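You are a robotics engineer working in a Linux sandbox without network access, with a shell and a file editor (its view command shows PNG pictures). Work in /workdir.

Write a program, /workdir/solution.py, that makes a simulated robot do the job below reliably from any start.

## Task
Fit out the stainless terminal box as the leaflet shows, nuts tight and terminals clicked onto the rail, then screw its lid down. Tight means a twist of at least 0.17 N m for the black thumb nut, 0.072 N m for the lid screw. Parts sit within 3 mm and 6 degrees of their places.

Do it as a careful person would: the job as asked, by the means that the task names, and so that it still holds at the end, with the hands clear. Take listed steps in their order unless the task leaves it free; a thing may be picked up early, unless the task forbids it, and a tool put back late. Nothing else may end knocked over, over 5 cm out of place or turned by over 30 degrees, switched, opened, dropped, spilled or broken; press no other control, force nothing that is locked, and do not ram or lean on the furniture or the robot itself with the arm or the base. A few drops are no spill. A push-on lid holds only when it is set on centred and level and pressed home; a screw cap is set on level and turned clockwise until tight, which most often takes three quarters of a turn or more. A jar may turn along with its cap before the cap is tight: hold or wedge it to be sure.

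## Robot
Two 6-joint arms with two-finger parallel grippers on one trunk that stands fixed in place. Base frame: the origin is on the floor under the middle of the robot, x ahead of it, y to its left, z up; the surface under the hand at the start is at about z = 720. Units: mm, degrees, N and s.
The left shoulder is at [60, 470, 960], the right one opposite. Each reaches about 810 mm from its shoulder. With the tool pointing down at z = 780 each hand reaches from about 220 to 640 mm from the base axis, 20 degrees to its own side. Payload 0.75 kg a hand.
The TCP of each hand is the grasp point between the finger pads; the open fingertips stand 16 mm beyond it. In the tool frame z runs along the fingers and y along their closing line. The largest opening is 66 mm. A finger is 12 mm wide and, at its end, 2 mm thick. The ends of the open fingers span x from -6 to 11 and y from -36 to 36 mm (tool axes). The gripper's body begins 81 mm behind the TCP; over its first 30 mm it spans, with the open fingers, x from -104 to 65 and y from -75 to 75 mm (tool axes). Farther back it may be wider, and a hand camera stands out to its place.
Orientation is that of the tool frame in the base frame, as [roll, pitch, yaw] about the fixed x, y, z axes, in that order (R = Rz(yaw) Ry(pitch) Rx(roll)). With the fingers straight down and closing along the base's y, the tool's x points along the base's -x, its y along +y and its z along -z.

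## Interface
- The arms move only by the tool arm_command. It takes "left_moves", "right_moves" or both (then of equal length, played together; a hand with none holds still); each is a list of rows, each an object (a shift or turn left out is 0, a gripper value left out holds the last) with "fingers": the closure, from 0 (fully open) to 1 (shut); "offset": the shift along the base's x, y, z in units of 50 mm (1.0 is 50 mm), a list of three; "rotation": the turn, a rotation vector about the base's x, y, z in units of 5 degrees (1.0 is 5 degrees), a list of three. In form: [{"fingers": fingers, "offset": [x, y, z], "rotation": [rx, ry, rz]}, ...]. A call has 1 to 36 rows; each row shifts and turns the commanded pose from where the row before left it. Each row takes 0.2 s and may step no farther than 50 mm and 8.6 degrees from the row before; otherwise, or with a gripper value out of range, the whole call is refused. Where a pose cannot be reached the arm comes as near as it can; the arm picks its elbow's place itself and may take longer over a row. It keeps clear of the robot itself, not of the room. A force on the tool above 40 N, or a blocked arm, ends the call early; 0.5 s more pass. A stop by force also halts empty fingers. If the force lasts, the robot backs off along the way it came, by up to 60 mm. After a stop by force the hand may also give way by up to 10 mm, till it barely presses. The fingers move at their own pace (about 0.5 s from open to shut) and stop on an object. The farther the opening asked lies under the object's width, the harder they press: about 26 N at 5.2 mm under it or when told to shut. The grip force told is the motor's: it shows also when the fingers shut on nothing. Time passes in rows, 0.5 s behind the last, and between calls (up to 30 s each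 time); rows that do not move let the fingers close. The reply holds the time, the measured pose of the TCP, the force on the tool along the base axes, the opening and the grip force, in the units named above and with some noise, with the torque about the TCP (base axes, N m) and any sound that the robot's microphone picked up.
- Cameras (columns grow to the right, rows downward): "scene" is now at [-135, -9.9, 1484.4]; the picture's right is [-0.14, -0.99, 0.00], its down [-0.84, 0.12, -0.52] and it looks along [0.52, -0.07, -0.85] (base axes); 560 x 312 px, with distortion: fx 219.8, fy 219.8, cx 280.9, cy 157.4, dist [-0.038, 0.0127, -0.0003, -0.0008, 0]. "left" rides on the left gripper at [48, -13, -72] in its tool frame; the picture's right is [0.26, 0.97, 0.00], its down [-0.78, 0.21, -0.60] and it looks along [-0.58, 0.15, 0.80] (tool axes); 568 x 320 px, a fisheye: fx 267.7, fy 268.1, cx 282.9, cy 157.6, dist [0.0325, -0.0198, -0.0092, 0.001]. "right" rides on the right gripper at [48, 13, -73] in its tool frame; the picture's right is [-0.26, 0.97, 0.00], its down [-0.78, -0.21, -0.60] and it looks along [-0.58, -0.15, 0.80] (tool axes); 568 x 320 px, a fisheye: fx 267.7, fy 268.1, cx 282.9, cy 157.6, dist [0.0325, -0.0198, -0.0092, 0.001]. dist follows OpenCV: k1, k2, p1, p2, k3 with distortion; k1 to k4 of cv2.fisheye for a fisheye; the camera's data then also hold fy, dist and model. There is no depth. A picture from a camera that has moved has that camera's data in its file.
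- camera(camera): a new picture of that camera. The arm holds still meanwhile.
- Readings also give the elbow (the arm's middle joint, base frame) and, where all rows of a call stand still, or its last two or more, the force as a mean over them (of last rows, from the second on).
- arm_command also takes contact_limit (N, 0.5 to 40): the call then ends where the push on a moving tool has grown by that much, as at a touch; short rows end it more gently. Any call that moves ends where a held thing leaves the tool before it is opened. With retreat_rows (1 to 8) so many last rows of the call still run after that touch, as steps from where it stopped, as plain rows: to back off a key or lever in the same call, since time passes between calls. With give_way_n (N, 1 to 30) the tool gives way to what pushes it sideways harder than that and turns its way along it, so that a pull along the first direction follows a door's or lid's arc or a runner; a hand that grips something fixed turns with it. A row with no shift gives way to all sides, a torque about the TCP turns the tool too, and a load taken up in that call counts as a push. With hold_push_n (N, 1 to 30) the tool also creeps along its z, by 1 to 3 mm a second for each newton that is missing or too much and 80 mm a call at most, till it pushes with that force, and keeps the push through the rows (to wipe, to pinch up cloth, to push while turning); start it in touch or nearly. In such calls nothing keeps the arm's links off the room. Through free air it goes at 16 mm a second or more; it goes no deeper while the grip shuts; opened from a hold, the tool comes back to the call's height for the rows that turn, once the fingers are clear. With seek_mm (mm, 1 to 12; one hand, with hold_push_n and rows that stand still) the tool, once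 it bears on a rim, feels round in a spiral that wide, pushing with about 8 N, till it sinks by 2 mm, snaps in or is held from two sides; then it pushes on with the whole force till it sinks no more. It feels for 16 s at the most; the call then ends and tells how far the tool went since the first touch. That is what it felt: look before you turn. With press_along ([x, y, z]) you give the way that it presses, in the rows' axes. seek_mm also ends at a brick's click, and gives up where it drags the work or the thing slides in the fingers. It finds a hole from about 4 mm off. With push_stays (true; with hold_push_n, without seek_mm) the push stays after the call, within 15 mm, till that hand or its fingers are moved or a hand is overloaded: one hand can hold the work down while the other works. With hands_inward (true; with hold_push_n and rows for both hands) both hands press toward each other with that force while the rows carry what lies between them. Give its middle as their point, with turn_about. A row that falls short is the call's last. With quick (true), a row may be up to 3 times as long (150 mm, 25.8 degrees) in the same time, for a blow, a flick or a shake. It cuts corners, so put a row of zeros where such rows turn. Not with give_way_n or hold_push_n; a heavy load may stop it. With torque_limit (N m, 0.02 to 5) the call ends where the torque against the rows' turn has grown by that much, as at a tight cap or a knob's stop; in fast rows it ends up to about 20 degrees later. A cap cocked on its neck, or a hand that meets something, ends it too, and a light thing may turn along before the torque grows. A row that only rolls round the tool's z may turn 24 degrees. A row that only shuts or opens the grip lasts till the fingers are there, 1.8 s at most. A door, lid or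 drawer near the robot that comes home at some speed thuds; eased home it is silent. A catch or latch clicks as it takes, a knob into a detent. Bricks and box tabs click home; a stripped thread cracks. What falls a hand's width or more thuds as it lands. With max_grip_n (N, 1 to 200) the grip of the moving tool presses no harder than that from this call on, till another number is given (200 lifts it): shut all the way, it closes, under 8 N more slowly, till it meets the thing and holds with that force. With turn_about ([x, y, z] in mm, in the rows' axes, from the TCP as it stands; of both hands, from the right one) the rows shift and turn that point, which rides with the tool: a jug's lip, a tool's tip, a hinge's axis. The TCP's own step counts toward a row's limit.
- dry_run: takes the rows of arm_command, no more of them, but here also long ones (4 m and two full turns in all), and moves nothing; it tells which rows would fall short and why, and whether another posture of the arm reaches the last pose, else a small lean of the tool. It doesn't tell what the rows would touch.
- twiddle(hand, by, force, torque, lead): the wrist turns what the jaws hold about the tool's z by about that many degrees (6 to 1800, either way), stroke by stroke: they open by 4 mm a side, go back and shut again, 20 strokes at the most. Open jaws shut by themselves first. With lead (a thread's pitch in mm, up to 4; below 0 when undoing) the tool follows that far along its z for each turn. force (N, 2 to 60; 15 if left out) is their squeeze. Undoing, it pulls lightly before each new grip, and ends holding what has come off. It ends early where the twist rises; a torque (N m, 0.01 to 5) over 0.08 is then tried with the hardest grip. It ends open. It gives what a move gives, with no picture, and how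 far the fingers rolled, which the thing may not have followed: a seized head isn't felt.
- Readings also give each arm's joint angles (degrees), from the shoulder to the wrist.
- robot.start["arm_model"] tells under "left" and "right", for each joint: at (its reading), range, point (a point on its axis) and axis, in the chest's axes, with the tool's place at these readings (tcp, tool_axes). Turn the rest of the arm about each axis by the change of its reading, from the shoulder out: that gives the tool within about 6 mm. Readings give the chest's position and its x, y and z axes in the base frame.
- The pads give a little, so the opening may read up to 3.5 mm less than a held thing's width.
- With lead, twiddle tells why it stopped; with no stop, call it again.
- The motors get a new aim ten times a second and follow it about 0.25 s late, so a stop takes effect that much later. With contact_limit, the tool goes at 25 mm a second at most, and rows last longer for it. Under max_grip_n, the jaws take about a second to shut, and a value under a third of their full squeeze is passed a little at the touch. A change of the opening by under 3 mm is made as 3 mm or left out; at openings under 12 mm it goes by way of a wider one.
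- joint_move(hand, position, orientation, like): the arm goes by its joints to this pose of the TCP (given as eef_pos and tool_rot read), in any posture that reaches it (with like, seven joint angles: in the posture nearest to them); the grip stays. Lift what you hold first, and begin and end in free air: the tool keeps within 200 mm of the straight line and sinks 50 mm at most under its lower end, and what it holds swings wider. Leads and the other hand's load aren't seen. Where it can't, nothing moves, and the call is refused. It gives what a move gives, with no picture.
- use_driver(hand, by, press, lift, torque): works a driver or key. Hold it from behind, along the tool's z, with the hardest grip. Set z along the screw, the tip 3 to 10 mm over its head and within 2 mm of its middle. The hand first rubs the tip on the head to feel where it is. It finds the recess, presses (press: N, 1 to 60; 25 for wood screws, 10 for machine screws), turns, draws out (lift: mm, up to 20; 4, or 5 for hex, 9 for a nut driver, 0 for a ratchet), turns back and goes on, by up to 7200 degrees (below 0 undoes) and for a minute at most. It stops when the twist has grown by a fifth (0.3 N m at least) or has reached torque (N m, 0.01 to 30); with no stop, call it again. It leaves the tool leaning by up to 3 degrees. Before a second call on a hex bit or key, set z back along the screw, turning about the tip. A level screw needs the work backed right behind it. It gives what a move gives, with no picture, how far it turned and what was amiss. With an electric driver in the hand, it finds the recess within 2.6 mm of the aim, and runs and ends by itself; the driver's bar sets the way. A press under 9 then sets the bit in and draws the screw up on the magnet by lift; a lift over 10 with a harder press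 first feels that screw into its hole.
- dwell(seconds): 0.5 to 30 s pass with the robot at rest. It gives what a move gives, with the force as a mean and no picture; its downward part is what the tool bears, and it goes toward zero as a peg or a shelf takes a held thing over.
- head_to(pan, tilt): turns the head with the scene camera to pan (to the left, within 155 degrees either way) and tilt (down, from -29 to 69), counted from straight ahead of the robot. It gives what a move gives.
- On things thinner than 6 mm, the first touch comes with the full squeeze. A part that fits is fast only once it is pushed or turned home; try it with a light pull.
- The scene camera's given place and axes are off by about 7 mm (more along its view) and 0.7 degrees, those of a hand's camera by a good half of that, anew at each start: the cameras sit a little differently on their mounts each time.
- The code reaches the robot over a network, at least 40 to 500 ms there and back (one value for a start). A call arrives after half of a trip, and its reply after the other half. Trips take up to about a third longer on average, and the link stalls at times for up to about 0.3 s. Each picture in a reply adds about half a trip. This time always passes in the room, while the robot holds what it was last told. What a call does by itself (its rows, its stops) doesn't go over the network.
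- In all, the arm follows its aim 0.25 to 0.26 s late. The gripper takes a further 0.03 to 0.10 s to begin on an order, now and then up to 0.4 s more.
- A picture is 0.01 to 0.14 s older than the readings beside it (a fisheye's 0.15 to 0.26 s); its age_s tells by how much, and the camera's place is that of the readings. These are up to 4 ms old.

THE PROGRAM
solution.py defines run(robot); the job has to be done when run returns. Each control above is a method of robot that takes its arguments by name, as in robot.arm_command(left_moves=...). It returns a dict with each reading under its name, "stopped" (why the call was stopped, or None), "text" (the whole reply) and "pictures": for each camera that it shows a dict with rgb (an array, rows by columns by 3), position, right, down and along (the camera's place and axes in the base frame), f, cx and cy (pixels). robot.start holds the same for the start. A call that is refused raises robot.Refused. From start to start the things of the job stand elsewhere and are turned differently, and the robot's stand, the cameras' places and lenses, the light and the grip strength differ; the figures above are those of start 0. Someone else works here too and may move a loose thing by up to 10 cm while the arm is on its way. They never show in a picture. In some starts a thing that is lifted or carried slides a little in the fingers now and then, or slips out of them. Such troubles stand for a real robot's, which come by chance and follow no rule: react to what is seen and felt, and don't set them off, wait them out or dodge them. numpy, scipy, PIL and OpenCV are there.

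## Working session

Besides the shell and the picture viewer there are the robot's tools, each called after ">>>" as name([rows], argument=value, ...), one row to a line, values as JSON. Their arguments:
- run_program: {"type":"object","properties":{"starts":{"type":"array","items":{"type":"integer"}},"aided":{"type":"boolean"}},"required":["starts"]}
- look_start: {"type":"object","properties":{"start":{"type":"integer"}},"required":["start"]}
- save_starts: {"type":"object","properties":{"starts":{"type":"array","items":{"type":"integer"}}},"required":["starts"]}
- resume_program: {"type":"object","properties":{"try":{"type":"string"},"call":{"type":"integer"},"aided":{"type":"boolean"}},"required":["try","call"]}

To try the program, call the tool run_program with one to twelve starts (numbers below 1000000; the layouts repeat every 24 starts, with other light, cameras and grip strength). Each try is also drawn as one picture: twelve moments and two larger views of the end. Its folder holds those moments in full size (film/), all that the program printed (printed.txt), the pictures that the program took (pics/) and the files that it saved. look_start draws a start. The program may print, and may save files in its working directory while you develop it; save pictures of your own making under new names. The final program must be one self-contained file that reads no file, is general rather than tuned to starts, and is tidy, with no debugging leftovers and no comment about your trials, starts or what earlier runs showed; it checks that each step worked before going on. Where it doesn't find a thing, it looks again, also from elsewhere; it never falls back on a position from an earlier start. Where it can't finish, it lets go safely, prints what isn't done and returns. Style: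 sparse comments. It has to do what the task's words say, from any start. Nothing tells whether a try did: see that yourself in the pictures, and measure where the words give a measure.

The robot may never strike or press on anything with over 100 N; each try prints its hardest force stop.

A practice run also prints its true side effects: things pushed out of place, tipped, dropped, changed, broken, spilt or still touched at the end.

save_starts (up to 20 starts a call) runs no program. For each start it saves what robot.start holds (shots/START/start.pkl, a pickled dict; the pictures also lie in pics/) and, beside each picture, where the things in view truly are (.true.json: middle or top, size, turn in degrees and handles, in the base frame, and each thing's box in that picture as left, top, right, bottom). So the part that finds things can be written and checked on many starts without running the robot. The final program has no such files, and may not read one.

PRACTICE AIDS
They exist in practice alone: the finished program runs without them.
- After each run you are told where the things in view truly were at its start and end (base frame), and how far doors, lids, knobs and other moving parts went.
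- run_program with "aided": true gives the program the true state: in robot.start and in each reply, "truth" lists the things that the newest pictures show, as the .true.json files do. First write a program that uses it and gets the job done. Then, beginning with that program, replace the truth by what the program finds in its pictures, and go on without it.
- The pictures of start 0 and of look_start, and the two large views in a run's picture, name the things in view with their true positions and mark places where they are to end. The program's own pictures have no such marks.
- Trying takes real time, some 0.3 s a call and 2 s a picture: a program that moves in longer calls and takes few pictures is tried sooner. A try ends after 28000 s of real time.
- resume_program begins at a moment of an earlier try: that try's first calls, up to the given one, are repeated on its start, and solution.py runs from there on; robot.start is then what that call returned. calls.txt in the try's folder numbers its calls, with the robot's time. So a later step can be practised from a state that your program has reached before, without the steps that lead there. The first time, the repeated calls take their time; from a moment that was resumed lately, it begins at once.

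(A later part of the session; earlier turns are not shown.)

```bash
cd /workdir && cat src/c_parts.py src/d_belief.py
```

```text
# ---------------------------------------------------------------- the parts, each in its own frame

SIGNS = (-1, 1)
HALF_TURN = [np.eye(4), spin(z=180)]
ANY_TURN = [spin(z=a) for a in range(0, 360, 15)]


class Grasp:
    """A tool pose in a part's frame; a square one meets two parallel faces, a final one will do for fitting."""

    def __init__(self, tool, width, cost, final, square):
        self.tool, self.width, self.cost, self.final, self.square = tool, width, cost, final, square
        self.opening = min(65, width + 11)


def grip(point, axis, width, cost=0.0, depths=(0,), final=True, leans=range(0, 360, 10), down=None, aside=0.0):
    """Grasps that shut along one axis of a part, the tips at or past a point, with any lean about that axis."""
    y = np.asarray(axis, float)
    z = (-EZ if abs(y[2]) < 0.5 else -EX) if down is None else down
    return [Grasp(pose(point + along * d, np.c_[np.cross(side * y, along), side * y, along]) @ inv(pose(TIP + aside * EX)),
                  width, cost + 0.25 * (max(depths) - d), final, down is None)
            for along in (turn(y * lean) @ z for lean in leans) for side in SIGNS for d in depths]


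def low_grip(x, y, floor, width, cost=0.0):
    """Grasps from above, across y, whose lower corner comes down to a level at (x, y)."""
    grasps = grip((x, y, 0), EY, width, cost, leans=range(-55, 60, 5))
    for g in grasps:
        slope = g.tool[2, 0]
        g.tool = g.tool @ shift(x=np.sign(slope) * np.interp(abs(slope), (0.2, 0.5, 0.7), (0, 3.8, 5.5)))
        g.tool[2, 3] += floor + 5 * abs(slope) - apply(g.tool, TIP)[2]
    return grasps


class Kind:
    def __init__(self, name, model, rests=((0, 0, 0),), twins=HALF_TURN[:1], grips=(), mass=0.01, spot=None, margin=0):
        self.name, self.model, self.twins, self.mass, self.spot, self.margin = name, model, twins, mass, spot, margin
        self.rests = [self.resting(turn(r)) for r in rests]
        self.grasps = sum(grips, [])

    def resting(self, R):
        middle = R @ self.model.middle
        return pose((-middle[0], -middle[1], -(self.model.corners @ R[2]).min()), R)

    def nearest_rest(self, T):
        """The pose into which the part settles on the table from about T."""
        up = max(((rest @ twin)[2, :3] for rest in self.rests for twin in self.twins), key=lambda u: u @ T[2, :3])
        tilt = np.cross(T[:3, :3] @ up, EZ)
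        R = turn(unit(tilt) * np.degrees(np.arccos(min(1, up @ T[2, :3])))) @ T[:3, :3]
        return shift(*apply(T, self.model.middle)[:2], TABLE) @ self.resting(R)


TIP = np.array([3.85, 0.0, 15.3])
BENCH = (-520, 600, -265, 290)
STUDS = [(-78, 0), (78, 0)]
LID_HOLES = [(-108, 63), (108, -63), (108, 63), (-108, -63)]
NOTCHES = (-45, 45)
BOX_TOP, POST_TOP, STUD_TOP, NOTCH_FLOOR = 73.5, 9.0, 30.0, 39.4
PLATE_TOP, RAIL_FLOOR, RAIL_TOP, LID_TOP = 12.0, 13.5, 27.0, 75.0
ROW = ["green", "grey", "grey", "grey", "blue", "blue", "red", "green", "white"]
ROW_PITCH = 13.0


def box_model():
    solids = [block(-120, 120, -75, 75, 0, 2), block(-120, 120, 73.5, 75, 0, BOX_TOP),
              block(-120, 120, -75, -73.5, 0, NOTCH_FLOOR), block(-30, 30, -75, -73.5, NOTCH_FLOOR, BOX_TOP)]
    for a in SIGNS:
        solids += [block(a * 120, a * 118.5, -75, 75, 0, BOX_TOP), block(a * 60, a * 120, -75, -73.5, NOTCH_FLOOR, BOX_TOP),
                   cylinder(a * 78, 0, 3, POST_TOP, STUD_TOP, n=8), cylinder(a * 78, 0, 4.8, 2, POST_TOP, n=8)]
        for b in SIGNS:
            solids += [block(a * 99.3, a * 116.7, b * 54.3, b * 71.7, 60, BOX_TOP),
                       block(a * 121, a * 132.5, b * 45.4, b * 87.5, 0, 13.2), block(a * 90.4, a * 121, b * 76, b * 87.5, 0, 13.2)]
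    return Model(solids, [decal(circle(x, y, 2.5, 12), BOX_TOP) for x, y in LID_HOLES], 3)


def rail_model():
    solids = [block(-92, 92, -11.6, 11.6, 0, 1.5), block(-62, -59, -17.2, 17.2, 15, 34)]
    for a in SIGNS:
        solids += [block(-92, 92, a * 11.6, a * 13.1, 0, 13.5), block(-92, 92, a * 11.6, a * 17.5, 13.5, 15)]
    return Model(solids, [decal(circle(x, y, 3.5), 1.5) for x, y in STUDS], 3)


def leaflet_model():
    up, back = np.array([0.53, 0.848]), np.array([2.0, 0.0])
    cuts = np.linspace(0, 297, 9)
    return Model([prism([a * up, b * up, b * up + back, a * up + back], -210, 210, "xzy") for a, b in zip(cuts, cuts[1:])], step=12)


BOX = Kind("box", box_model())
LEAFLET = Kind("leaflet", leaflet_model(), margin=10)
STRIP = Kind("screw strip", Model([block(-72, 72, -12, 12, 0, 12.5), Solid(block(-92, 92, -11, 11, 0, 7).points)], step=4))
STAND = Kind("driver stand", Model([block(-16, 16, -16, 16, 6, 78), block(-25, 25, -17, 17, 0, 6), Solid(cylinder(0, 0, 5, 78, 108, n=8).points),
                                    Solid(cylinder(0, 0, 17, 108, 228, n=8).points)], step=4), margin=5)
PLATE = Kind(
    "mounting plate",
    Model([block(-94, 94, -50, 50, 0, 3), block(-35, 35, 33.7, 45.9, 3, 20)],
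          [decal(circle(x, y, 3.5), 3) for x, y in STUDS] + [decal(rect(-58.8, 58.8, -40, -28), 3)], 3),
    grips=[low_grip(x, 39.8, 4.5, 12, abs(x) / 10) for x in (-20, 0, 20)],
    mass=0.15, spot=((0, -34, 3), 0))
RAIL = Kind(
    "rail", rail_model(),
    grips=[grip((x, 0, 8), EY, 35, abs(x) / 10, leans=range(-50, 55, 5)) for x in (-20, 0, 20)]
    + [grip((-60.5, 0, 18), EX, 3, 4, final=False, leans=range(-50, 55, 5))],
    mass=0.06, spot=((-60.5, 0, 29), 2))
LID = Kind(
    "lid",
    Model([block(-124, 124, -79, 79, 0, 10.5), block(-23, 23, -7.5, 7.5, 16, 35.6)],
          [decal(circle(x, y, 2.7), 10.5) for x, y in LID_HOLES] + [decal(rect(a * 35, a * 95.5, -52.2, 52.2), 10.5) for a in SIGNS], 4),
    twins=HALF_TURN, mass=0.3,
    grips=[grip((0, 0, 21), EY, 15, leans=range(-50, 55, 5)), grip((0, 0, 22), EX, 46, 1, leans=range(-50, 55, 5))])
TERMINAL = Kind(
    "terminal",
    Model([prism([(-24, 5), (24, 5), (24, 25), (16, 33), (-16, 33), (-24, 25)], -6, 6, "yzx")]
          + [block(-6, 6, a * 24, a * 18.1, 0, 5) for a in SIGNS], step=1.5),
    rests=[(0, 90, 0), (0, 0, 0), (0, 180, 0), (90, 0, 0)], twins=HALF_TURN,
    grips=[grip((0, 0, 14), EY, 48, depths=(0, 2.5)),
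           grip((0, 0, 19), EZ, 28, 1, (2.5,), False), grip((0, 0, 19), EX, 12, 1, (3,), False, range(0, 360, 30))])
NUT = Kind(
    "thumb nut", Model([cylinder(0, 0, 12, 16, 28, n=24), cylinder(0, 0, 7, 0, 16)], [decal(circle(0, 0, 3.2), 28)], 1.5),
    rests=[(0, 0, 0), (0, 90, 0), (0, 180, 0)], twins=ANY_TURN,
    grips=[grip((0, 0, 22), EY, 24, depths=(3,))])
ENTRY = Kind(
    "cable entry",
    Model([block(-19, 19, -9, 0, 0, 23.6), block(-14.5, 14.5, 0, 4, 0, 33.6), block(-19, 19, 4, 13, 0, 33.6),
           cylinder(0, 12, 8, -14, -9, "xzy", n=12)], step=1.5),
    rests=[(0, 0, 0), (-90, 0, 0), (0, 90, 0), (0, 180, 0)],
    grips=[grip((0, -0.5, 14), EY, 27, depths=(2,)),
           grip((0, 6, 16), EX, 38, 1, (2,), False)])
SCREW = Kind(
    "lid screw", Model([cylinder(0, 0, 4, 0, 4, n=12), cylinder(0, 0, 2, -17.5, 0, n=8)], step=1),
    rests=[(0, 83.5, 0)], twins=ANY_TURN, mass=0.002,
    grips=[grip((0, 0, 2), EY, 8, depths=(d,), leans=range(0, 360, 5), aside=a) for a, d in ((-2.4, 2.8), (0, 3.3), (2.4, 2.8))])


# ---------------------------------------------------------------- where things are, and how surely

def lever(r):
    """Carries a nudge over to a point that lies r farther on the same body."""
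    A = np.eye(6)
    A[:3, 3:] = np.radians(np.cross(np.eye(3), r)).T
    return A


def both(R):
    return np.kron(np.eye(2), R)


def spread(*sigma):
    """Covariance of a nudge from (shift, turn) or from all six deviations."""
    return np.diag(np.repeat(sigma, 6 // len(sigma)).astype(float) ** 2)


class Belief:
    """A Kalman filter over the errors of all frames: arms, cameras and parts."""

    def __init__(self):
        self.P, self.frames = np.zeros((0, 0)), []

    def add(self, frame):
        self.frames.append(frame)
        self.P = np.pad(self.P, (0, 6))
        return slice(len(self.P) - 6, len(self.P))

    def observe(self, H, information, z):
        PH = self.P @ H.T
        gain = PH @ np.linalg.solve(np.eye(6) + information @ H @ PH, information)
        self.P -= gain @ PH.T
        self.P = (self.P + self.P.T) / 2
        step = gain @ z
        for frame in self.frames:
            frame.correct(step[frame.slot])


class Frame:
    """A pose in its parent's frame; its error is a nudge in the parent's axes."""

    def __init__(self, belief, parent=None, local=np.eye(4), doubt=spread(0, 0)):
        self.belief, self.slot = belief, belief.add(self)
        self.reset(parent, local, doubt)

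    def reset(self, parent, local, doubt):
        self.parent, self.local = parent, local
        P = self.belief.P
        P[self.slot] = P[:, self.slot] = 0
        P[self.slot, self.slot] = doubt

    def loosen(self, doubt):
        self.belief.P[self.slot, self.slot] += doubt

    def correct(self, step):
        self.local = nudge(self.local, step)

    def freedom(self):
        return np.eye(6)

    def pose(self):
        return self.local if self.parent is None else self.parent.pose() @ self.local

    def jacobian(self):
        if self.parent is None:
            return np.zeros((6, len(self.belief.P)))
        T = self.parent.pose()
        J = lever(T[:3, :3] @ self.local[:3, 3]) @ self.parent.jacobian()
        J[:, self.slot] += both(T[:3, :3]) @ self.freedom()
        return J

    def against(self, other):
        """Jacobian of this frame's nudge relative to another frame, in base axes."""
        return self.jacobian() - lever(self.pose()[:3, 3] - other.pose()[:3, 3]) @ other.jacobian()

    def within(self, other):
        return inv(other.pose()) @ self.pose()

    def attach(self, parent, doubt):
        A = both(parent.pose()[:3, :3]).T @ self.against(parent)
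        P = self.belief.P
        rows = A @ P
        self.parent, self.local = parent, self.within(parent)
        P[self.slot], P[:, self.slot] = rows, rows.T
        P[self.slot, self.slot] = rows @ A.T + doubt

    def pin(self, local, *sigma):
        """Takes in that the frame has this local pose, so exactly along each axis."""
        H = np.zeros((6, len(self.belief.P)))
        H[:, self.slot] = np.eye(6)
        self.belief.observe(H, np.linalg.inv(spread(*sigma)), gap(local, self.local))


class Thing(Frame):
    """A part; it has no parent while its place is unknown."""

    def __init__(self, belief, kind, colour):
        super().__init__(belief)
        self.kind, self.model, self.colour = kind, kind.model, colour
        self.fitted = False
        self.shades, self.votes = [], 0.0

    def __str__(self):
        return f"{self.colour} terminal" if self.kind is TERMINAL else self.kind.name

    def middle(self):
        return apply(self.pose(), self.model.middle)

    def forget(self):
        self.reset(None, np.eye(4), spread(0, 0))
        self.fitted, self.votes = False, 0.0
```

```bash
cd /workdir && cat src/e_arm.py src/f_see.py
```

```text
# ---------------------------------------------------------------- one arm

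class Trouble(Exception):
    """A step did not go as it should."""


def finger_solids():
    tip = [(-1.2, 0, 15.3), (8.9, 0, 15.3), (8.9, 1, 15.3), (-1.2, 1, 15.3)]
    waist = [(-17.2, 4.3, -30), (17.7, 4.3, -30), (17.7, 22, -30), (-12, 22, -30)]
    root = [(-24.5, 7, -55), (-22, 30, -56), (21, 8, -75), (23, 29, -78), (-22, 9.5, -76), (-22, 30, -76)]
    knuckle = [(17.5 + 9 * np.cos(a), y, -48.7 + 9 * np.sin(a)) for a in np.radians([-60, -20, 20, 60, 100]) for y in (4.5, 30)]
    flank = 0.45 * np.array(tip[2]) + 0.55 * np.array(waist[2])
    return [(np.array(tip + waist + [flank]), [(0, 1), (0, 4), (2, 8)]), (np.array(waist + root + knuckle), [])]


@lru_cache(maxsize=8)
def finger_model(width):
    return Model([Solid((P + (0, width / 2, 0)) * (1, side, 1), edges) for P, edges in finger_solids() for side in SIGNS], step=1)


def camera_pose(picture):
    u, _, v = np.linalg.svd(np.c_[picture["right"], picture["down"], picture["along"]])
    return pose(picture["position"], u @ v)


class Joints(Frame):
    """The chain of joints; its errors are the offsets of their readings."""

    def __init__(self, belief, base):
        super().__init__(belief, base, doubt=spread(1.5, 0.6, 0.6, 3, 2.5, 3))
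        self.q, self.offset = np.zeros(6), np.zeros(6)

    def set(self, q):
        self.q, self.local = q, forward(q + self.offset)

    def correct(self, step):
        self.offset = self.offset + step
        self.set(self.q)

    def freedom(self):
        return joint_jacobian(self.q + self.offset)


class Arm:
    """Drives soft joints with friction: a joint stays put until its aim has left a band round it."""

    SAG = np.array([0, 0.14, 0.13, 0.7, 0.43, 0])
    BAND = np.array([0.2, 0.65, 0.42, 0.15, 0.14, 0.3])
    STIFFNESS = np.array([0.5, 2.2, 2.4, 0.35, 0.65, 0.2])
    SLACK = spread(0.3, 0.07)

    def __init__(self, robot, belief, world, side):
        self.robot, self.side = robot, side
        start, left = robot.start, side == "left"
        model = start["arm_model"][side]
        chest = np.array(start["chest position"])
        self.shoulder = chest + model["point"][1]
        self.signs = np.array([-1, 1, 1, -1, 1, -1]) if left else np.ones(6)
        self.home = np.array([35 if left else -35, -25, 105, 0, 85, 0.0])
        picture = start["pictures"][side]
        self.nominal_mount = inv(pose(chest + model["tcp"], np.transpose(model["tool_axes"]))) @ camera_pose(picture)
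        self.base = Frame(belief, world, pose(self.shoulder), spread(2.5, 0.35))
        self.joints = Joints(belief, self.base)
        self.tool = Frame(belief, self.joints, doubt=self.SLACK)
        self.camera = Frame(belief, self.tool, self.nominal_mount, spread(2.7, 0.45))
        self.held, self.grasp, self.load, self.holding_width, self.sightings = None, None, 0.0, 0.0, 0
        self.lag = np.c_[np.zeros(6), self.BAND]
        self.lag_doubt = np.array([np.diag([0.15, 0.3 * b]) ** 2 for b in self.BAND])
        self.read(start)
        self.aim = self.q + self.sag(self.q)
        self.opening, self.anchored = 66.0, False

    @property
    def q(self):
        return self.joints.q

    def pose(self):
        return self.tool.pose()

    def poses(self, q):
        return self.base.pose() @ forward(q + self.joints.offset) @ self.tool.local

    def solve(self, T):
        return backward(inv(self.base.pose()) @ T @ inv(self.tool.local)) - self.joints.offset

    def read(self, reply):
        side = self.side
        R = Rotation.from_euler("xyz", reply[side + "_tool_rot"], degrees=True).as_matrix()
        q = np.delete(reply[side + "_joint angles"], 2) * self.signs
        self.moved(refine(q, pose(reply[side + "_eef_pos"] - self.shoulder, R), (0.04, 0.03)))
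        self.reply, self.width = reply, reply[side + "_gripper_width"]

    def moved(self, q):
        """The part of the tool's error that no offset explains changes with the posture."""
        keep = np.exp(-np.abs(q - self.q).max() / 40)
        P, slot = self.tool.belief.P, self.tool.slot
        P[slot] *= keep
        P[:, slot] *= keep
        self.tool.loosen((1 - keep ** 2) * self.SLACK)
        self.tool.local = nudge(np.eye(4), keep * gap(self.tool.local, np.eye(4)))
        self.joints.set(q)

    def picture(self):
        picture = self.robot.camera(camera=self.side)["pictures"][self.side]
        self.moved(refine(self.q, shift(*-self.shoulder) @ camera_pose(picture) @ inv(self.nominal_mount), (0.04, 0.01)))
        return picture

    def torques(self, q, force, point):
        """Joint torques (N m) with which the tool puts out a force at a point of its own frame."""
        T, axes, points = chain(q)
        return np.cross(axes, apply(T, point) - points) @ force / 1000

    def sag(self, q):
        T, axes, points = chain(q)
        masses = [(1, 0.8, 0.3 * points[1] + 0.7 * points[2]), (2, 0.74, 0.45 * points[2] + 0.55 * points[3]),
                  (4, 0.3, apply(T, (0, 0, -150))), (5, 0.6, apply(T, (-24, 0, -100)))]
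        weight = sum(m * np.cross(axes, c - points)[:, 2] * (np.arange(6) <= j) for j, m, c in masses) * 9.81e-3
        return self.SAG * weight + self.lag[:, 0] + self.torques(q, 9.81 * self.load * EZ, TIP) / self.STIFFNESS

    def closure(self):
        return float(np.clip(1 - self.opening / 66, 0, 1))

    def rows(self, aims):
        rows, last = [], self.aim
        for aim in aims:
            for n in range(1, 60):
                T = forward(np.linspace(last, aim, n + 1))
                steps = np.array([gap(b, a) for a, b in zip(T, T[1:])])
                if (np.linalg.norm(steps.reshape(-1, 2, 3), axis=2) < (49, 8.4)).all():
                    break
            rows += [{"offset": (d[:3] / 50).tolist(), "rotation": (d[3:] / 5).tolist(), "fingers": self.closure()} for d in steps]
            last = aim
        return rows

    def send(self, aims, **options):
        aims = np.array(aims)
        if not np.isfinite(aims).all():
            raise Trouble("a pose is out of reach")
        aims[:, 2] = np.maximum(aims[:, 2], CRANK + 6)
        rows = self.rows(aims)
        for i in range(0, len(rows), 36):
            reply = self.robot.arm_command(**{self.side + "_moves": rows[i:i + 36]}, **options)
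            self.read(reply)
            if reply["stopped"] or "now the measured one" in reply["text"]:
                self.aim, self.anchored = self.q, False
                raise Trouble(reply["stopped"] or "the arm fell short")
        self.aim = aims[-1]

    def follow(self, path, rest=0, push=None, learn=True, **options):
        """Leads the joints along a path; push is a force to put out on the way."""
        start = last = self.q
        aims, way = [], np.zeros(6)
        for q, force in zip(path, np.broadcast_to(0 if push is None else push, (len(path), 3))):
            way = np.sign(q - last) * (np.abs(q - last) > 0.03)
            extra = self.torques(q, force, TIP) / self.STIFFNESS
            aims.append(q + self.sag(q) + extra + np.where(way, way, np.clip(extra / self.BAND, -1, 1)) * self.lag[:, 1])
            last = q
        self.send(aims + aims[-1:] * rest, **options)
        self.lag_doubt[:, 0, 0] += min(0.25, 0.03 + 0.005 * np.abs(self.q - start).max()) ** 2
        if learn and push is None:
            self.learn(way * (way * (self.q - start) > 0.04), way)

    def learn(self, went, way):
        """Sag and friction of each joint, from how far it came to rest behind its aim."""
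        behind = self.aim - self.q - self.sag(self.q)
        for j in range(6):
            h = np.array([1.0, way[j] or np.sign(behind[j])])
            miss = behind[j] - h[1] * self.lag[j, 1]
            if went[j] or miss * h[1] > 0:
                P = self.lag_doubt[j]
                gain = P @ h / (h @ P @ h + 0.09 ** 2)
                self.lag[j] += gain * np.clip(miss, -1.5, 1.5)
                self.lag_doubt[j] = P - np.outer(gain, h @ P) + np.diag([0, 0.01 ** 2])
        self.lag[:, 1] = np.clip(self.lag[:, 1], 0.4 * self.BAND, 2 * self.BAND)

    def anchor(self):
        """In free air, makes the robot's commanded pose the one that is reckoned with here."""
        aim = self.q + self.sag(self.q)
        T = forward(aim)
        try:
            self.read(self.robot.joint_move(hand=self.side, position=(T[:3, 3] + self.shoulder).tolist(),
                                            orientation=Rotation.from_matrix(T[:3, :3]).as_euler("xyz", degrees=True).tolist()))
        except self.robot.Refused:
            return
        self.aim, self.anchored = aim, True

    def straight(self, T, step=14.0):
        """Joint path along a straight line, eased at both ends."""
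        here = self.pose()
        d = gap(T, here)
        n = int(max(np.linalg.norm(d[:3]) / step, np.linalg.norm(d[3:]) / 6)) + 1
        n += n > 1
        return self.solve(np.array([nudge(here, d * f) for f in (1 - np.cos(np.arange(1, n + 1) * np.pi / n)) / 2]))

    def line(self, T, step=14.0, **options):
        self.follow(self.straight(T, step), **options)

    def settle(self, T, across=0.5, height=1.5, angle=1.0, point=TIP, tries=5):
        """Corrects the pose by the readings; the wrist alone does it where it can, as it steps finest."""
        weight = 1 / np.array([across, across, height, *np.broadcast_to(angle, 3)])
        for attempt in range(tries + 1):
            here = self.pose()
            miss = gap(T @ pose(point), here @ pose(point)) * weight
            if np.abs(miss).max() < 1 or attempt == tries:
                return np.abs(miss).max() < 1
            J = lever(here[:3, :3] @ point) @ both(self.base.pose()[:3, :3]) @ self.joints.freedom() * weight[:, None]
            choices = []
            for free in ([3, 4, 5], [0, 3, 4, 5], [1, 3, 4, 5], [1, 2, 3, 4, 5], list(range(6))):
                A, step = J[:, free], np.zeros(6)
                step[free] = np.linalg.solve(A.T @ A + 0.05 * np.eye(len(free)), A.T @ miss)
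                choices.append((np.sum((miss - J @ step) ** 2) + np.sum((0.07 * A) ** 2), step))
            self.follow([self.q + min(choices, key=lambda c: c[0])[1]])

    def jaws(self, opening, **options):
        self.opening = opening
        self.send([self.aim], **options)

    def heard(self, sound):
        return sound in self.reply["text"].lower()


# ---------------------------------------------------------------- pictures

CHROMA = {"plain": (0.39, 0.0), "green": (-0.35, -0.6), "blue": (-0.1, 0.53), "red": (1.4, -0.07), "orange": (1.03, -0.9)}


def smooth(image, sigma):
    return cv2.GaussianBlur(image.astype(np.float32), (0, 0), sigma)


def grow(mask, radius):
    return cv2.dilate(mask.astype(np.uint8), cv2.getStructuringElement(cv2.MORPH_ELLIPSE, (2 * radius + 1,) * 2)) > 0


class View:
    """A picture with the frame of its camera; screens are the (model, frame) pairs of the robot in it."""

    def __init__(self, picture, eye, screens=()):
        self.rgb, self.eye, self.screens = np.asarray(picture["rgb"]), eye, list(screens)
        self.f = np.array([picture["f"], picture.get("fy", picture["f"])])
        self.c = np.array([picture["cx"], picture["cy"]])
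        self.fisheye = picture.get("model") == "fisheye"
        k = np.asarray(picture.get("dist", np.zeros(5)), float)
        self.bend = np.r_[(k[:4] if self.fisheye else k[[0, 1, 4]])[::-1], 1]
        self.size = np.array(self.rgb.shape[1::-1])
        self.image = smooth(self.rgb, 0.6)
        self.noise = 1.5 * np.median(np.linalg.norm(np.diff(self.image[::4], axis=1), axis=2))

    def pixels(self, Q):
        """Where points of the camera's frame fall."""
        r = np.hypot(Q[..., 0], Q[..., 1]) + 1e-9
        t = np.minimum(np.arctan2(r, Q[..., 2]), 1.25 if self.fisheye else 1.05)
        t = t if self.fisheye else np.tan(t)
        return Q[..., :2] * (t * np.polyval(self.bend, t * t) / r)[..., None] * self.f + self.c

    def project(self, W):
        return self.pixels(apply(inv(self.eye.pose()), W))

    def rays(self, U):
        x = (U - self.c) / self.f
        t = d = np.linalg.norm(x, axis=-1, keepdims=True) + 1e-9
        for _ in range(5):
            t = d / np.polyval(self.bend, t * t)
        t = t if self.fisheye else np.arctan(t)
        return np.concatenate([np.sin(t) * x / d, np.cos(t)], -1) @ self.eye.pose()[:3, :3].T

    def on_level(self, U, z):
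        eye, rays = self.eye.pose()[:3, 3], self.rays(U)
        return eye + rays * (z - eye[2]) / np.minimum(rays[..., 2:], -0.05)

    def inside(self, U, margin=3):
        ok = ((U > margin) & (U < self.size - 1 - margin)).all(-1)
        return ok & (np.linalg.norm((U - self.c) / self.f, axis=-1) < 1.02) if self.fisheye else ok

    def distance(self, point):
        return np.linalg.norm(point - self.eye.pose()[:3, 3])

    def faces(self, thing):
        Q = apply(inv(self.eye.pose()), thing.middle())
        reach = thing.model.radius / np.linalg.norm(Q)
        return reach > 0.7 or (Q[2] > 0 and self.inside(self.pixels(Q), -1.2 * reach * self.f[0]) if reach < 0.2
                               else self.inside(self.project(apply(thing.pose(), thing.model.corners))).any())

    def silhouette(self, model, T, corner=(0, 0), size=None, zoom=1):
        mask = np.zeros((self.size if size is None else size)[::-1] * zoom, np.uint8)
        M = inv(self.eye.pose()) @ T
        for solid in model.solids:
            Q = apply(M, solid.points)
            if model.radius > 40:
                Q = ((Q[:, None] + Q) / 2).reshape(-1, 3)
            Q = Q[Q[:, 2] > 0]
            if len(Q) > 2:
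                U = (self.pixels(Q) - corner + 0.5) * zoom - 0.5
                cv2.fillConvexPoly(mask, cv2.convexHull(np.round(U * 16).astype(np.int32)), 255, cv2.LINE_8, 4)
        return cv2.resize(mask, None, fx=1 / zoom, fy=1 / zoom, interpolation=cv2.INTER_AREA).astype(np.float32) / 255

    @cached_property
    def grid(self):
        return np.stack(np.meshgrid(*map(np.arange, self.size)), -1).astype(np.float32)

    @cached_property
    def blind(self):
        return grow(sum((self.silhouette(m, f.pose()) for m, f in self.screens), ~self.inside(self.grid, 0)) > 0, 3)

    @cached_property
    def tones(self):
        """Log red/green, blue/green and brightness against the mat nearby, and the mat itself."""
        log = np.log(self.image + 4)
        tones = np.dstack([log[..., 0] - log[..., 1], log[..., 2] - log[..., 1], log[..., 1]])
        mat = (np.abs(tones[..., 0] + 0.44) < 0.24) & (np.abs(tones[..., 1] - 0.03) < 0.24) & (self.image[..., 1] > 45)
        mat = ~grow(~mat, 2)
        usual = np.median(tones[mat], axis=0) if mat.sum() > 200 else np.array([-0.41, 0.01, 4.9])
        small = cv2.resize(np.dstack([(tones - usual) * mat[..., None], mat]).astype(np.float32), None, fx=0.25, fy=0.25, interpolation=cv2.INTER_AREA)
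        near = cv2.resize(smooth(small, 7), tuple(self.size))
        return (tones - usual - near[..., :3] / (near[..., 3:] + 0.02)).astype(np.float32), mat

    def evidence(self, colour):
        """How much each pixel looks like a part of this colour, from 0 to 1."""
        u, v, light = np.moveaxis(self.tones[0], 2, 0)
        a, b = CHROMA.get(colour, CHROMA["plain"])
        share, off = (u * a + v * b) / (a * a + b * b), np.abs(u * b - v * a) / np.hypot(a, b)
        found = np.clip(2.5 * share - (0.45 if colour == "steel" else 0.75), 0, 1) * (share < 2) * np.clip(2 - off / (0.11 + 0.14 * np.hypot(a, b)), 0, 1)
        return np.maximum(found, (light < -1.2) & (colour not in CHROMA)).astype(np.float32)

    @cached_property
    def edge_maps(self):
        """For eight directions of the normal: how clearly an edge runs through each pixel."""
        gx, gy = (cv2.Sobel(self.image, -1, *d) / 8 for d in ((1, 0), (0, 1)))
        xx, xy, yy = (gx * gx).sum(2), (gx * gy).sum(2), (gy * gy).sum(2)
        across = [np.sqrt(np.abs(xx * np.cos(a) ** 2 + xy * np.sin(2 * a) + yy * np.sin(a) ** 2)) for a in np.arange(8) * np.pi / 8]
        return np.array([np.maximum(across[i] - across[i - 4], 0) / (across[i] + 5 + self.noise) for i in range(8)], np.float32)

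    def nearest_edges(self, U, normals, window):
        """Offset and strength of the likeliest edge along each normal."""
        s = np.arange(-np.ceil(window.max()) - 1, np.ceil(window.max()) + 1.1, 0.5)
        X = U[:, None] + s[:, None] * normals[:, None]
        along = normals[:, None, ::-1] * (1, -1)
        profile = sum(cv2.remap(self.image, (X + k * along).astype(np.float32), None, cv2.INTER_CUBIC, borderMode=cv2.BORDER_REPLICATE)
                      for k in (-0.8, 0, 0.8)) / 3
        slope = np.linalg.norm(profile[:, 2:] - profile[:, :-2], axis=2)
        left, mid, right, s = slope[:, :-2], slope[:, 1:-1], slope[:, 2:], s[2:-2]
        score = np.minimum(mid, 20 + 0.1 * mid) * (mid >= left) * (mid > right) * np.exp(-(s / window[:, None]) ** 2) * (np.abs(s) <= window[:, None])
        at = np.arange(len(U)), score.argmax(1)
        fine = 0.25 * (left[at] - right[at]) / np.minimum(left[at] - 2 * mid[at] + right[at], -1e-6)
        return s[at[1]] + np.clip(fine, -0.3, 0.3), mid[at] * (score[at] > 0)


# ---------------------------------------------------------------- fitting a part's edges

def edge_points(view, model, T, screens, most=500):
    """Points of the model's edges that the camera sees, with their directions and outward senses."""
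    eye = view.eye.pose()[:3, 3]
    I = inv(T)
    own = apply(I, eye)
    limb, axis = model.limbs(own)
    P, D = np.r_[model.P, limb], np.r_[model.T, axis]
    slack = np.r_[np.full(len(model.P), 0.25), np.full(len(limb), 3.0)]
    U, normals = view_normals(view, T, P, D)
    sight = P - own
    reach = np.linalg.norm(sight, axis=1)
    k = np.flatnonzero(view.inside(U) & (np.abs((sight * D).sum(1)) < 0.96 * reach))
    k = k[model.entry(own, sight[k]) > 1 - slack[k] / reach[k]]
    k = k[np.unique(np.c_[U[k] // 2, np.arctan2(*normals[k].T) % np.pi * 2 // 1], axis=0, return_index=True)[1]]
    k = k[::len(k) // (2 * most) + 1]
    sides = [view.rays(U[k] + s * normals[k]) for s in (0.5, -0.5, 2.5, -2.5)]
    clear = np.ones(len(k), bool)
    for other, frame in screens:
        J = inv(frame.pose())
        for rays in sides[2:]:
            clear &= other.entry(apply(J, eye), rays @ J[:3, :3].T) > reach[k] - 1.5
    ahead, behind = (np.isfinite(model.entry(own, rays @ I[:3, :3].T)) for rays in sides[:2])
    outward = behind.astype(float) - ahead
    return P[k][clear], D[k][clear], outward[clear]


def view_normals(view, T, P, D):
    M = inv(view.eye.pose()) @ T
    U = view.pixels(apply(M, P))
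    return U, unit(view.pixels(apply(M, P + 0.1 * D)) - U)[:, ::-1] * (-1, 1)


def pixel_jacobian(view, T, P):
    """Pixels per nudge of the part, for each point: n x 2 x 6."""
    W = apply(T, P)
    moved = view.project(W + 0.01 * np.eye(4, 3)[:, None])
    G = np.moveaxis(moved[:3] - moved[3], 0, 2) / 0.01
    return np.concatenate([G, np.radians(np.cross((W - T[:3, 3])[:, None], G))], 2)


def rough_fits(view, T, P, D, doubt, budget=12000, keep=3):
    """The nudges, out of a grid over the doubt, that best lay the points on edges."""
    P, D = P[::len(P) // 110 + 1], D[::len(P) // 110 + 1]
    root = np.linalg.cholesky(doubt + 1e-9 * np.eye(6))
    _, size, modes = np.linalg.svd(pixel_jacobian(view, T, P).reshape(-1, 6) @ root / np.sqrt(len(P)), full_matrices=False)
    step = next(s for s in 1.5 * 1.15 ** np.arange(60) if np.prod(2 * (3.2 * size // s) + 1) < budget)
    counts = (3.2 * size // step).astype(int)
    grid = np.stack(np.meshgrid(*[np.arange(-n, n + 1) for n in counts], indexing="ij"), -1).reshape(-1, 6)
    weird = ((grid * step / size) ** 2).sum(1)
    grid, weird = grid[weird < 14], weird[weird < 14]
    nudges = (grid * step / size) @ modes @ root.T
    I = inv(view.eye.pose())
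    R = I[:3, :3] @ Rotation.from_rotvec(nudges[:, 3:], degrees=True).as_matrix() @ T[:3, :3]
    U = view.pixels((P @ np.swapaxes(R, 1, 2) + apply(I, T[:3, 3] + nudges[:, :3])[:, None]).astype(np.float32))
    U = np.clip(U.round().astype(np.int32), 0, view.size - 1)
    normals = view_normals(view, T, P, D)[1]
    facing = np.round(np.arctan2(normals[:, 1], normals[:, 0]) * 8 / np.pi).astype(int) % 8
    maps = view.edge_maps
    if step > 2.2:
        maps = np.array([cv2.dilate(m, np.ones((2 * int(step / 2.2) + 1,) * 2, np.uint8)) for m in maps])
    score = maps[facing, U[..., 1], U[..., 0]].mean(1) - 0.004 * weird
    found = []
    for _ in range(keep):
        best = score.argmax()
        if np.isfinite(score[best]):
            found.append(nudges[best])
            score[np.abs(grid - grid[best]).max(1) < 2] = -np.inf
    return found, step


class Fit:
    """A pose of a model laid on the edges of a picture, starting from T nudged by d."""

    def __init__(self, view, T, points, doubt, d=np.zeros(6), first=3.0):
        P, D, outward = points
        prior = np.zeros((7, 7))
        prior[:6, :6], prior[6, 6] = np.linalg.inv(doubt + 1e-6 * np.eye(6)), 1 / 0.2 ** 2
        x = np.r_[d, 0.0]
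        for window in [w for w in (7.0, 4.5, 3.0, 2.0) if w < first * 1.3] + [1.5, 1.5]:
            now = nudge(T, x[:6])
            U, normals = view_normals(view, now, P, D)
            offset, strength = view.nearest_edges(U, normals, np.full(len(P), window))
            J = np.c_[np.einsum("ni,nij->nj", normals, pixel_jacobian(view, now, P)), outward]
            seen = offset + J[:, :6] @ x[:6]
            trust = np.clip((strength - 1 - view.noise) / 16, 0, 1)
            for _ in range(3):
                miss = seen - J @ x
                weight = trust / (1 + (miss / (0.25 * window)) ** 2) / (0.35 * window) ** 2
                information, pull = J.T @ (J * weight[:, None]), J.T @ (weight * seen)
                x = np.linalg.solve(information + prior, pull)
        good = np.clip(3 * trust, 0, 1) * (np.abs(seen - J @ x) < 0.7)
        self.quality = np.average(good, weights=0.4 + np.abs(outward))
        self.d, self.pose, self.oddness = x[:6], nudge(T, x[:6]), x @ prior @ x
        share = information[:6, 6] / (information[6, 6] + prior[6, 6])
        self.information = information[:6, :6] - np.outer(share, information[6, :6]) + 1e-6 * np.eye(6)
        self.z = np.linalg.solve(self.information, pull[:6] - share * pull[6])


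def track(view, frame, model, screens, least=0.5, search=True, budget=12000, keep=3):
    """Corrects the belief by the model's edges; None where too little of it is in sight."""
    T, H = frame.pose(), frame.against(view.eye)
    doubt = H @ frame.belief.P @ H.T
    points = edge_points(view, model, T, screens)
    if len(points[0]) < 16:
        return None
    J = pixel_jacobian(view, T, points[0])
    blur = np.sqrt(np.einsum("nij,jk,nik->", J, doubt, J) / len(J))
    if blur < 1.0 or not search:
        fits = [Fit(view, T, points, doubt, first=min(3.0, 1.2 + 2 * blur))]
    else:
        nudges, step = rough_fits(view, T, *points[:2], doubt, budget, keep)
        fits = []
        for d in nudges:
            points = edge_points(view, model, nudge(T, d), screens) if blur > 2.5 else points
            if len(points[0]) >= 16:
                fits.append(Fit(view, T, points, doubt, d, step))
    fit = max(fits, key=lambda f: f.quality - 0.004 * f.oddness, default=None)
    if fit is None or fit.quality < least or fit.oddness > 30:
        return False
    sight = apply(T, model.middle) - view.eye.pose()[:3, 3]
    far = np.linalg.norm(sight)
    noise = spread(0.05 + 0.0007 * far, 0.05 + 0.06 * far / model.radius)
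    noise[:3, :3] += 0.003 ** 2 * np.outer(sight, sight)
    frame.belief.observe(H, np.linalg.solve(np.eye(6) + fit.information @ noise, fit.information), fit.z)
    return True


# ---------------------------------------------------------------- finding a part by its colour and outline

class Patch:
    """The evidence for one colour round a place in a picture."""

    def __init__(self, view, evidence, hidden, centre, half):
        self.view, self.size, self.corner = view, np.array([2 * half + 1] * 2), np.round(centre).astype(int) - half
        move = np.array([[1, 0, -self.corner[0]], [0, 1, -self.corner[1]]], np.float32)
        self.open = cv2.warpAffine((~hidden).astype(np.float32), move, tuple(self.size))
        self.evidence = cv2.warpAffine(evidence, move, tuple(self.size)) * self.open

    def match(self, model, T, slide=0):
        """How well the silhouette fits, at the best of small shifts, and that shift."""
        shape = self.view.silhouette(model, T, self.corner + slide, self.size - 2 * slide, 3 if self.size[0] < 90 else 1)
        area = shape.sum() + 1e-6
        rim = grow(shape > 0.3, int(2 + np.sqrt(area) / 9)) - shape
        if slide:
            hit, spill, seen = (cv2.matchTemplate(a, b, cv2.TM_CCORR) for a, b in ((self.evidence, shape), (self.evidence, rim), (self.open, shape)))
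        else:
            hit, spill, seen = (np.atleast_2d((a * b).sum()) for a, b in ((self.evidence, shape), (self.evidence, rim), (self.open, shape)))
        score = hit / (np.maximum(seen, 0.75 * area) + np.maximum(spill, 0) + 0.1 * (area - seen))
        at = np.unravel_index(score.argmax(), score.shape)
        return score[at], np.array(at[::-1]) - slide


def recognise(view, kind, evidence, hidden, centre, area, level=TABLE):
    """Score and pose of the resting part that best explains the blob at a pixel."""
    model = kind.model
    span = model.radius * view.f[0] / view.distance(view.on_level(centre, level + model.middle[2])) * (1.15 if view.fisheye else 1.4)
    slide = int(3 + 0.35 * span)
    patch = Patch(view, evidence, hidden, centre, int(1.15 * span) + slide + 3)
    tried = []
    for n, rest in enumerate(kind.rests):
        z = level + apply(rest, model.middle)[2]
        place = view.on_level(centre, z)
        upright = abs(rest[2, 2]) > 0.99
        yaws = np.arange(0, 360 / len(kind.twins) if upright else 360, 12)[:1 if upright and kind.twins is ANY_TURN else None]
        for yaw in yaws:
            T = shift(place[0], place[1], level) @ spin(z=yaw) @ rest
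            if yaw == 0 and area < 0.3 * view.silhouette(model, T, patch.corner, patch.size).sum():
                break
            score, moved = patch.match(model, T, slide)
            tried.append((score - 0.04 * min(n, 1), shift(*view.on_level(centre + moved, z) - place) @ T))
            if yaw == 60 and max(t[0] for t in tried[-6:]) < 0.35 and kind.model.radius < 40:
                break
    best = (0.0, None)
    for score, T in sorted(tried, key=lambda t: -t[0])[:4]:
        points = edge_points(view, model, T, view.screens)
        if score > 0.45 and len(points[0]) >= 12:
            fit = Fit(view, T, points, spread(4, 4, 0.3, 0.3, 0.3, 8))
            better = patch.match(model, fit.pose)[0]
            total = (0.75 * max(better, score - 0.03) + 0.25 * fit.quality) - 0.03 * (abs(abs(T[2, 2]) - abs(kind.rests[0][2, 2])) > 0.5)
            best = max(best, (total, fit.pose if better > score - 0.08 else T), key=lambda b: b[0])
    return best


def blobs(evidence, hidden, least):
    """Middle and area of each patch of evidence, the largest first."""
    mask = cv2.morphologyEx(((evidence > 0.5) & ~hidden).astype(np.uint8), cv2.MORPH_CLOSE, np.ones((3, 3), np.uint8))
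    _, labels, stats, middles = cv2.connectedComponentsWithStats(mask)
    order = [i for i in np.argsort(-stats[:, 4]) if i and stats[i, 4] >= least]
    return [(middles[i], labels == i) for i in order[:25]]
```

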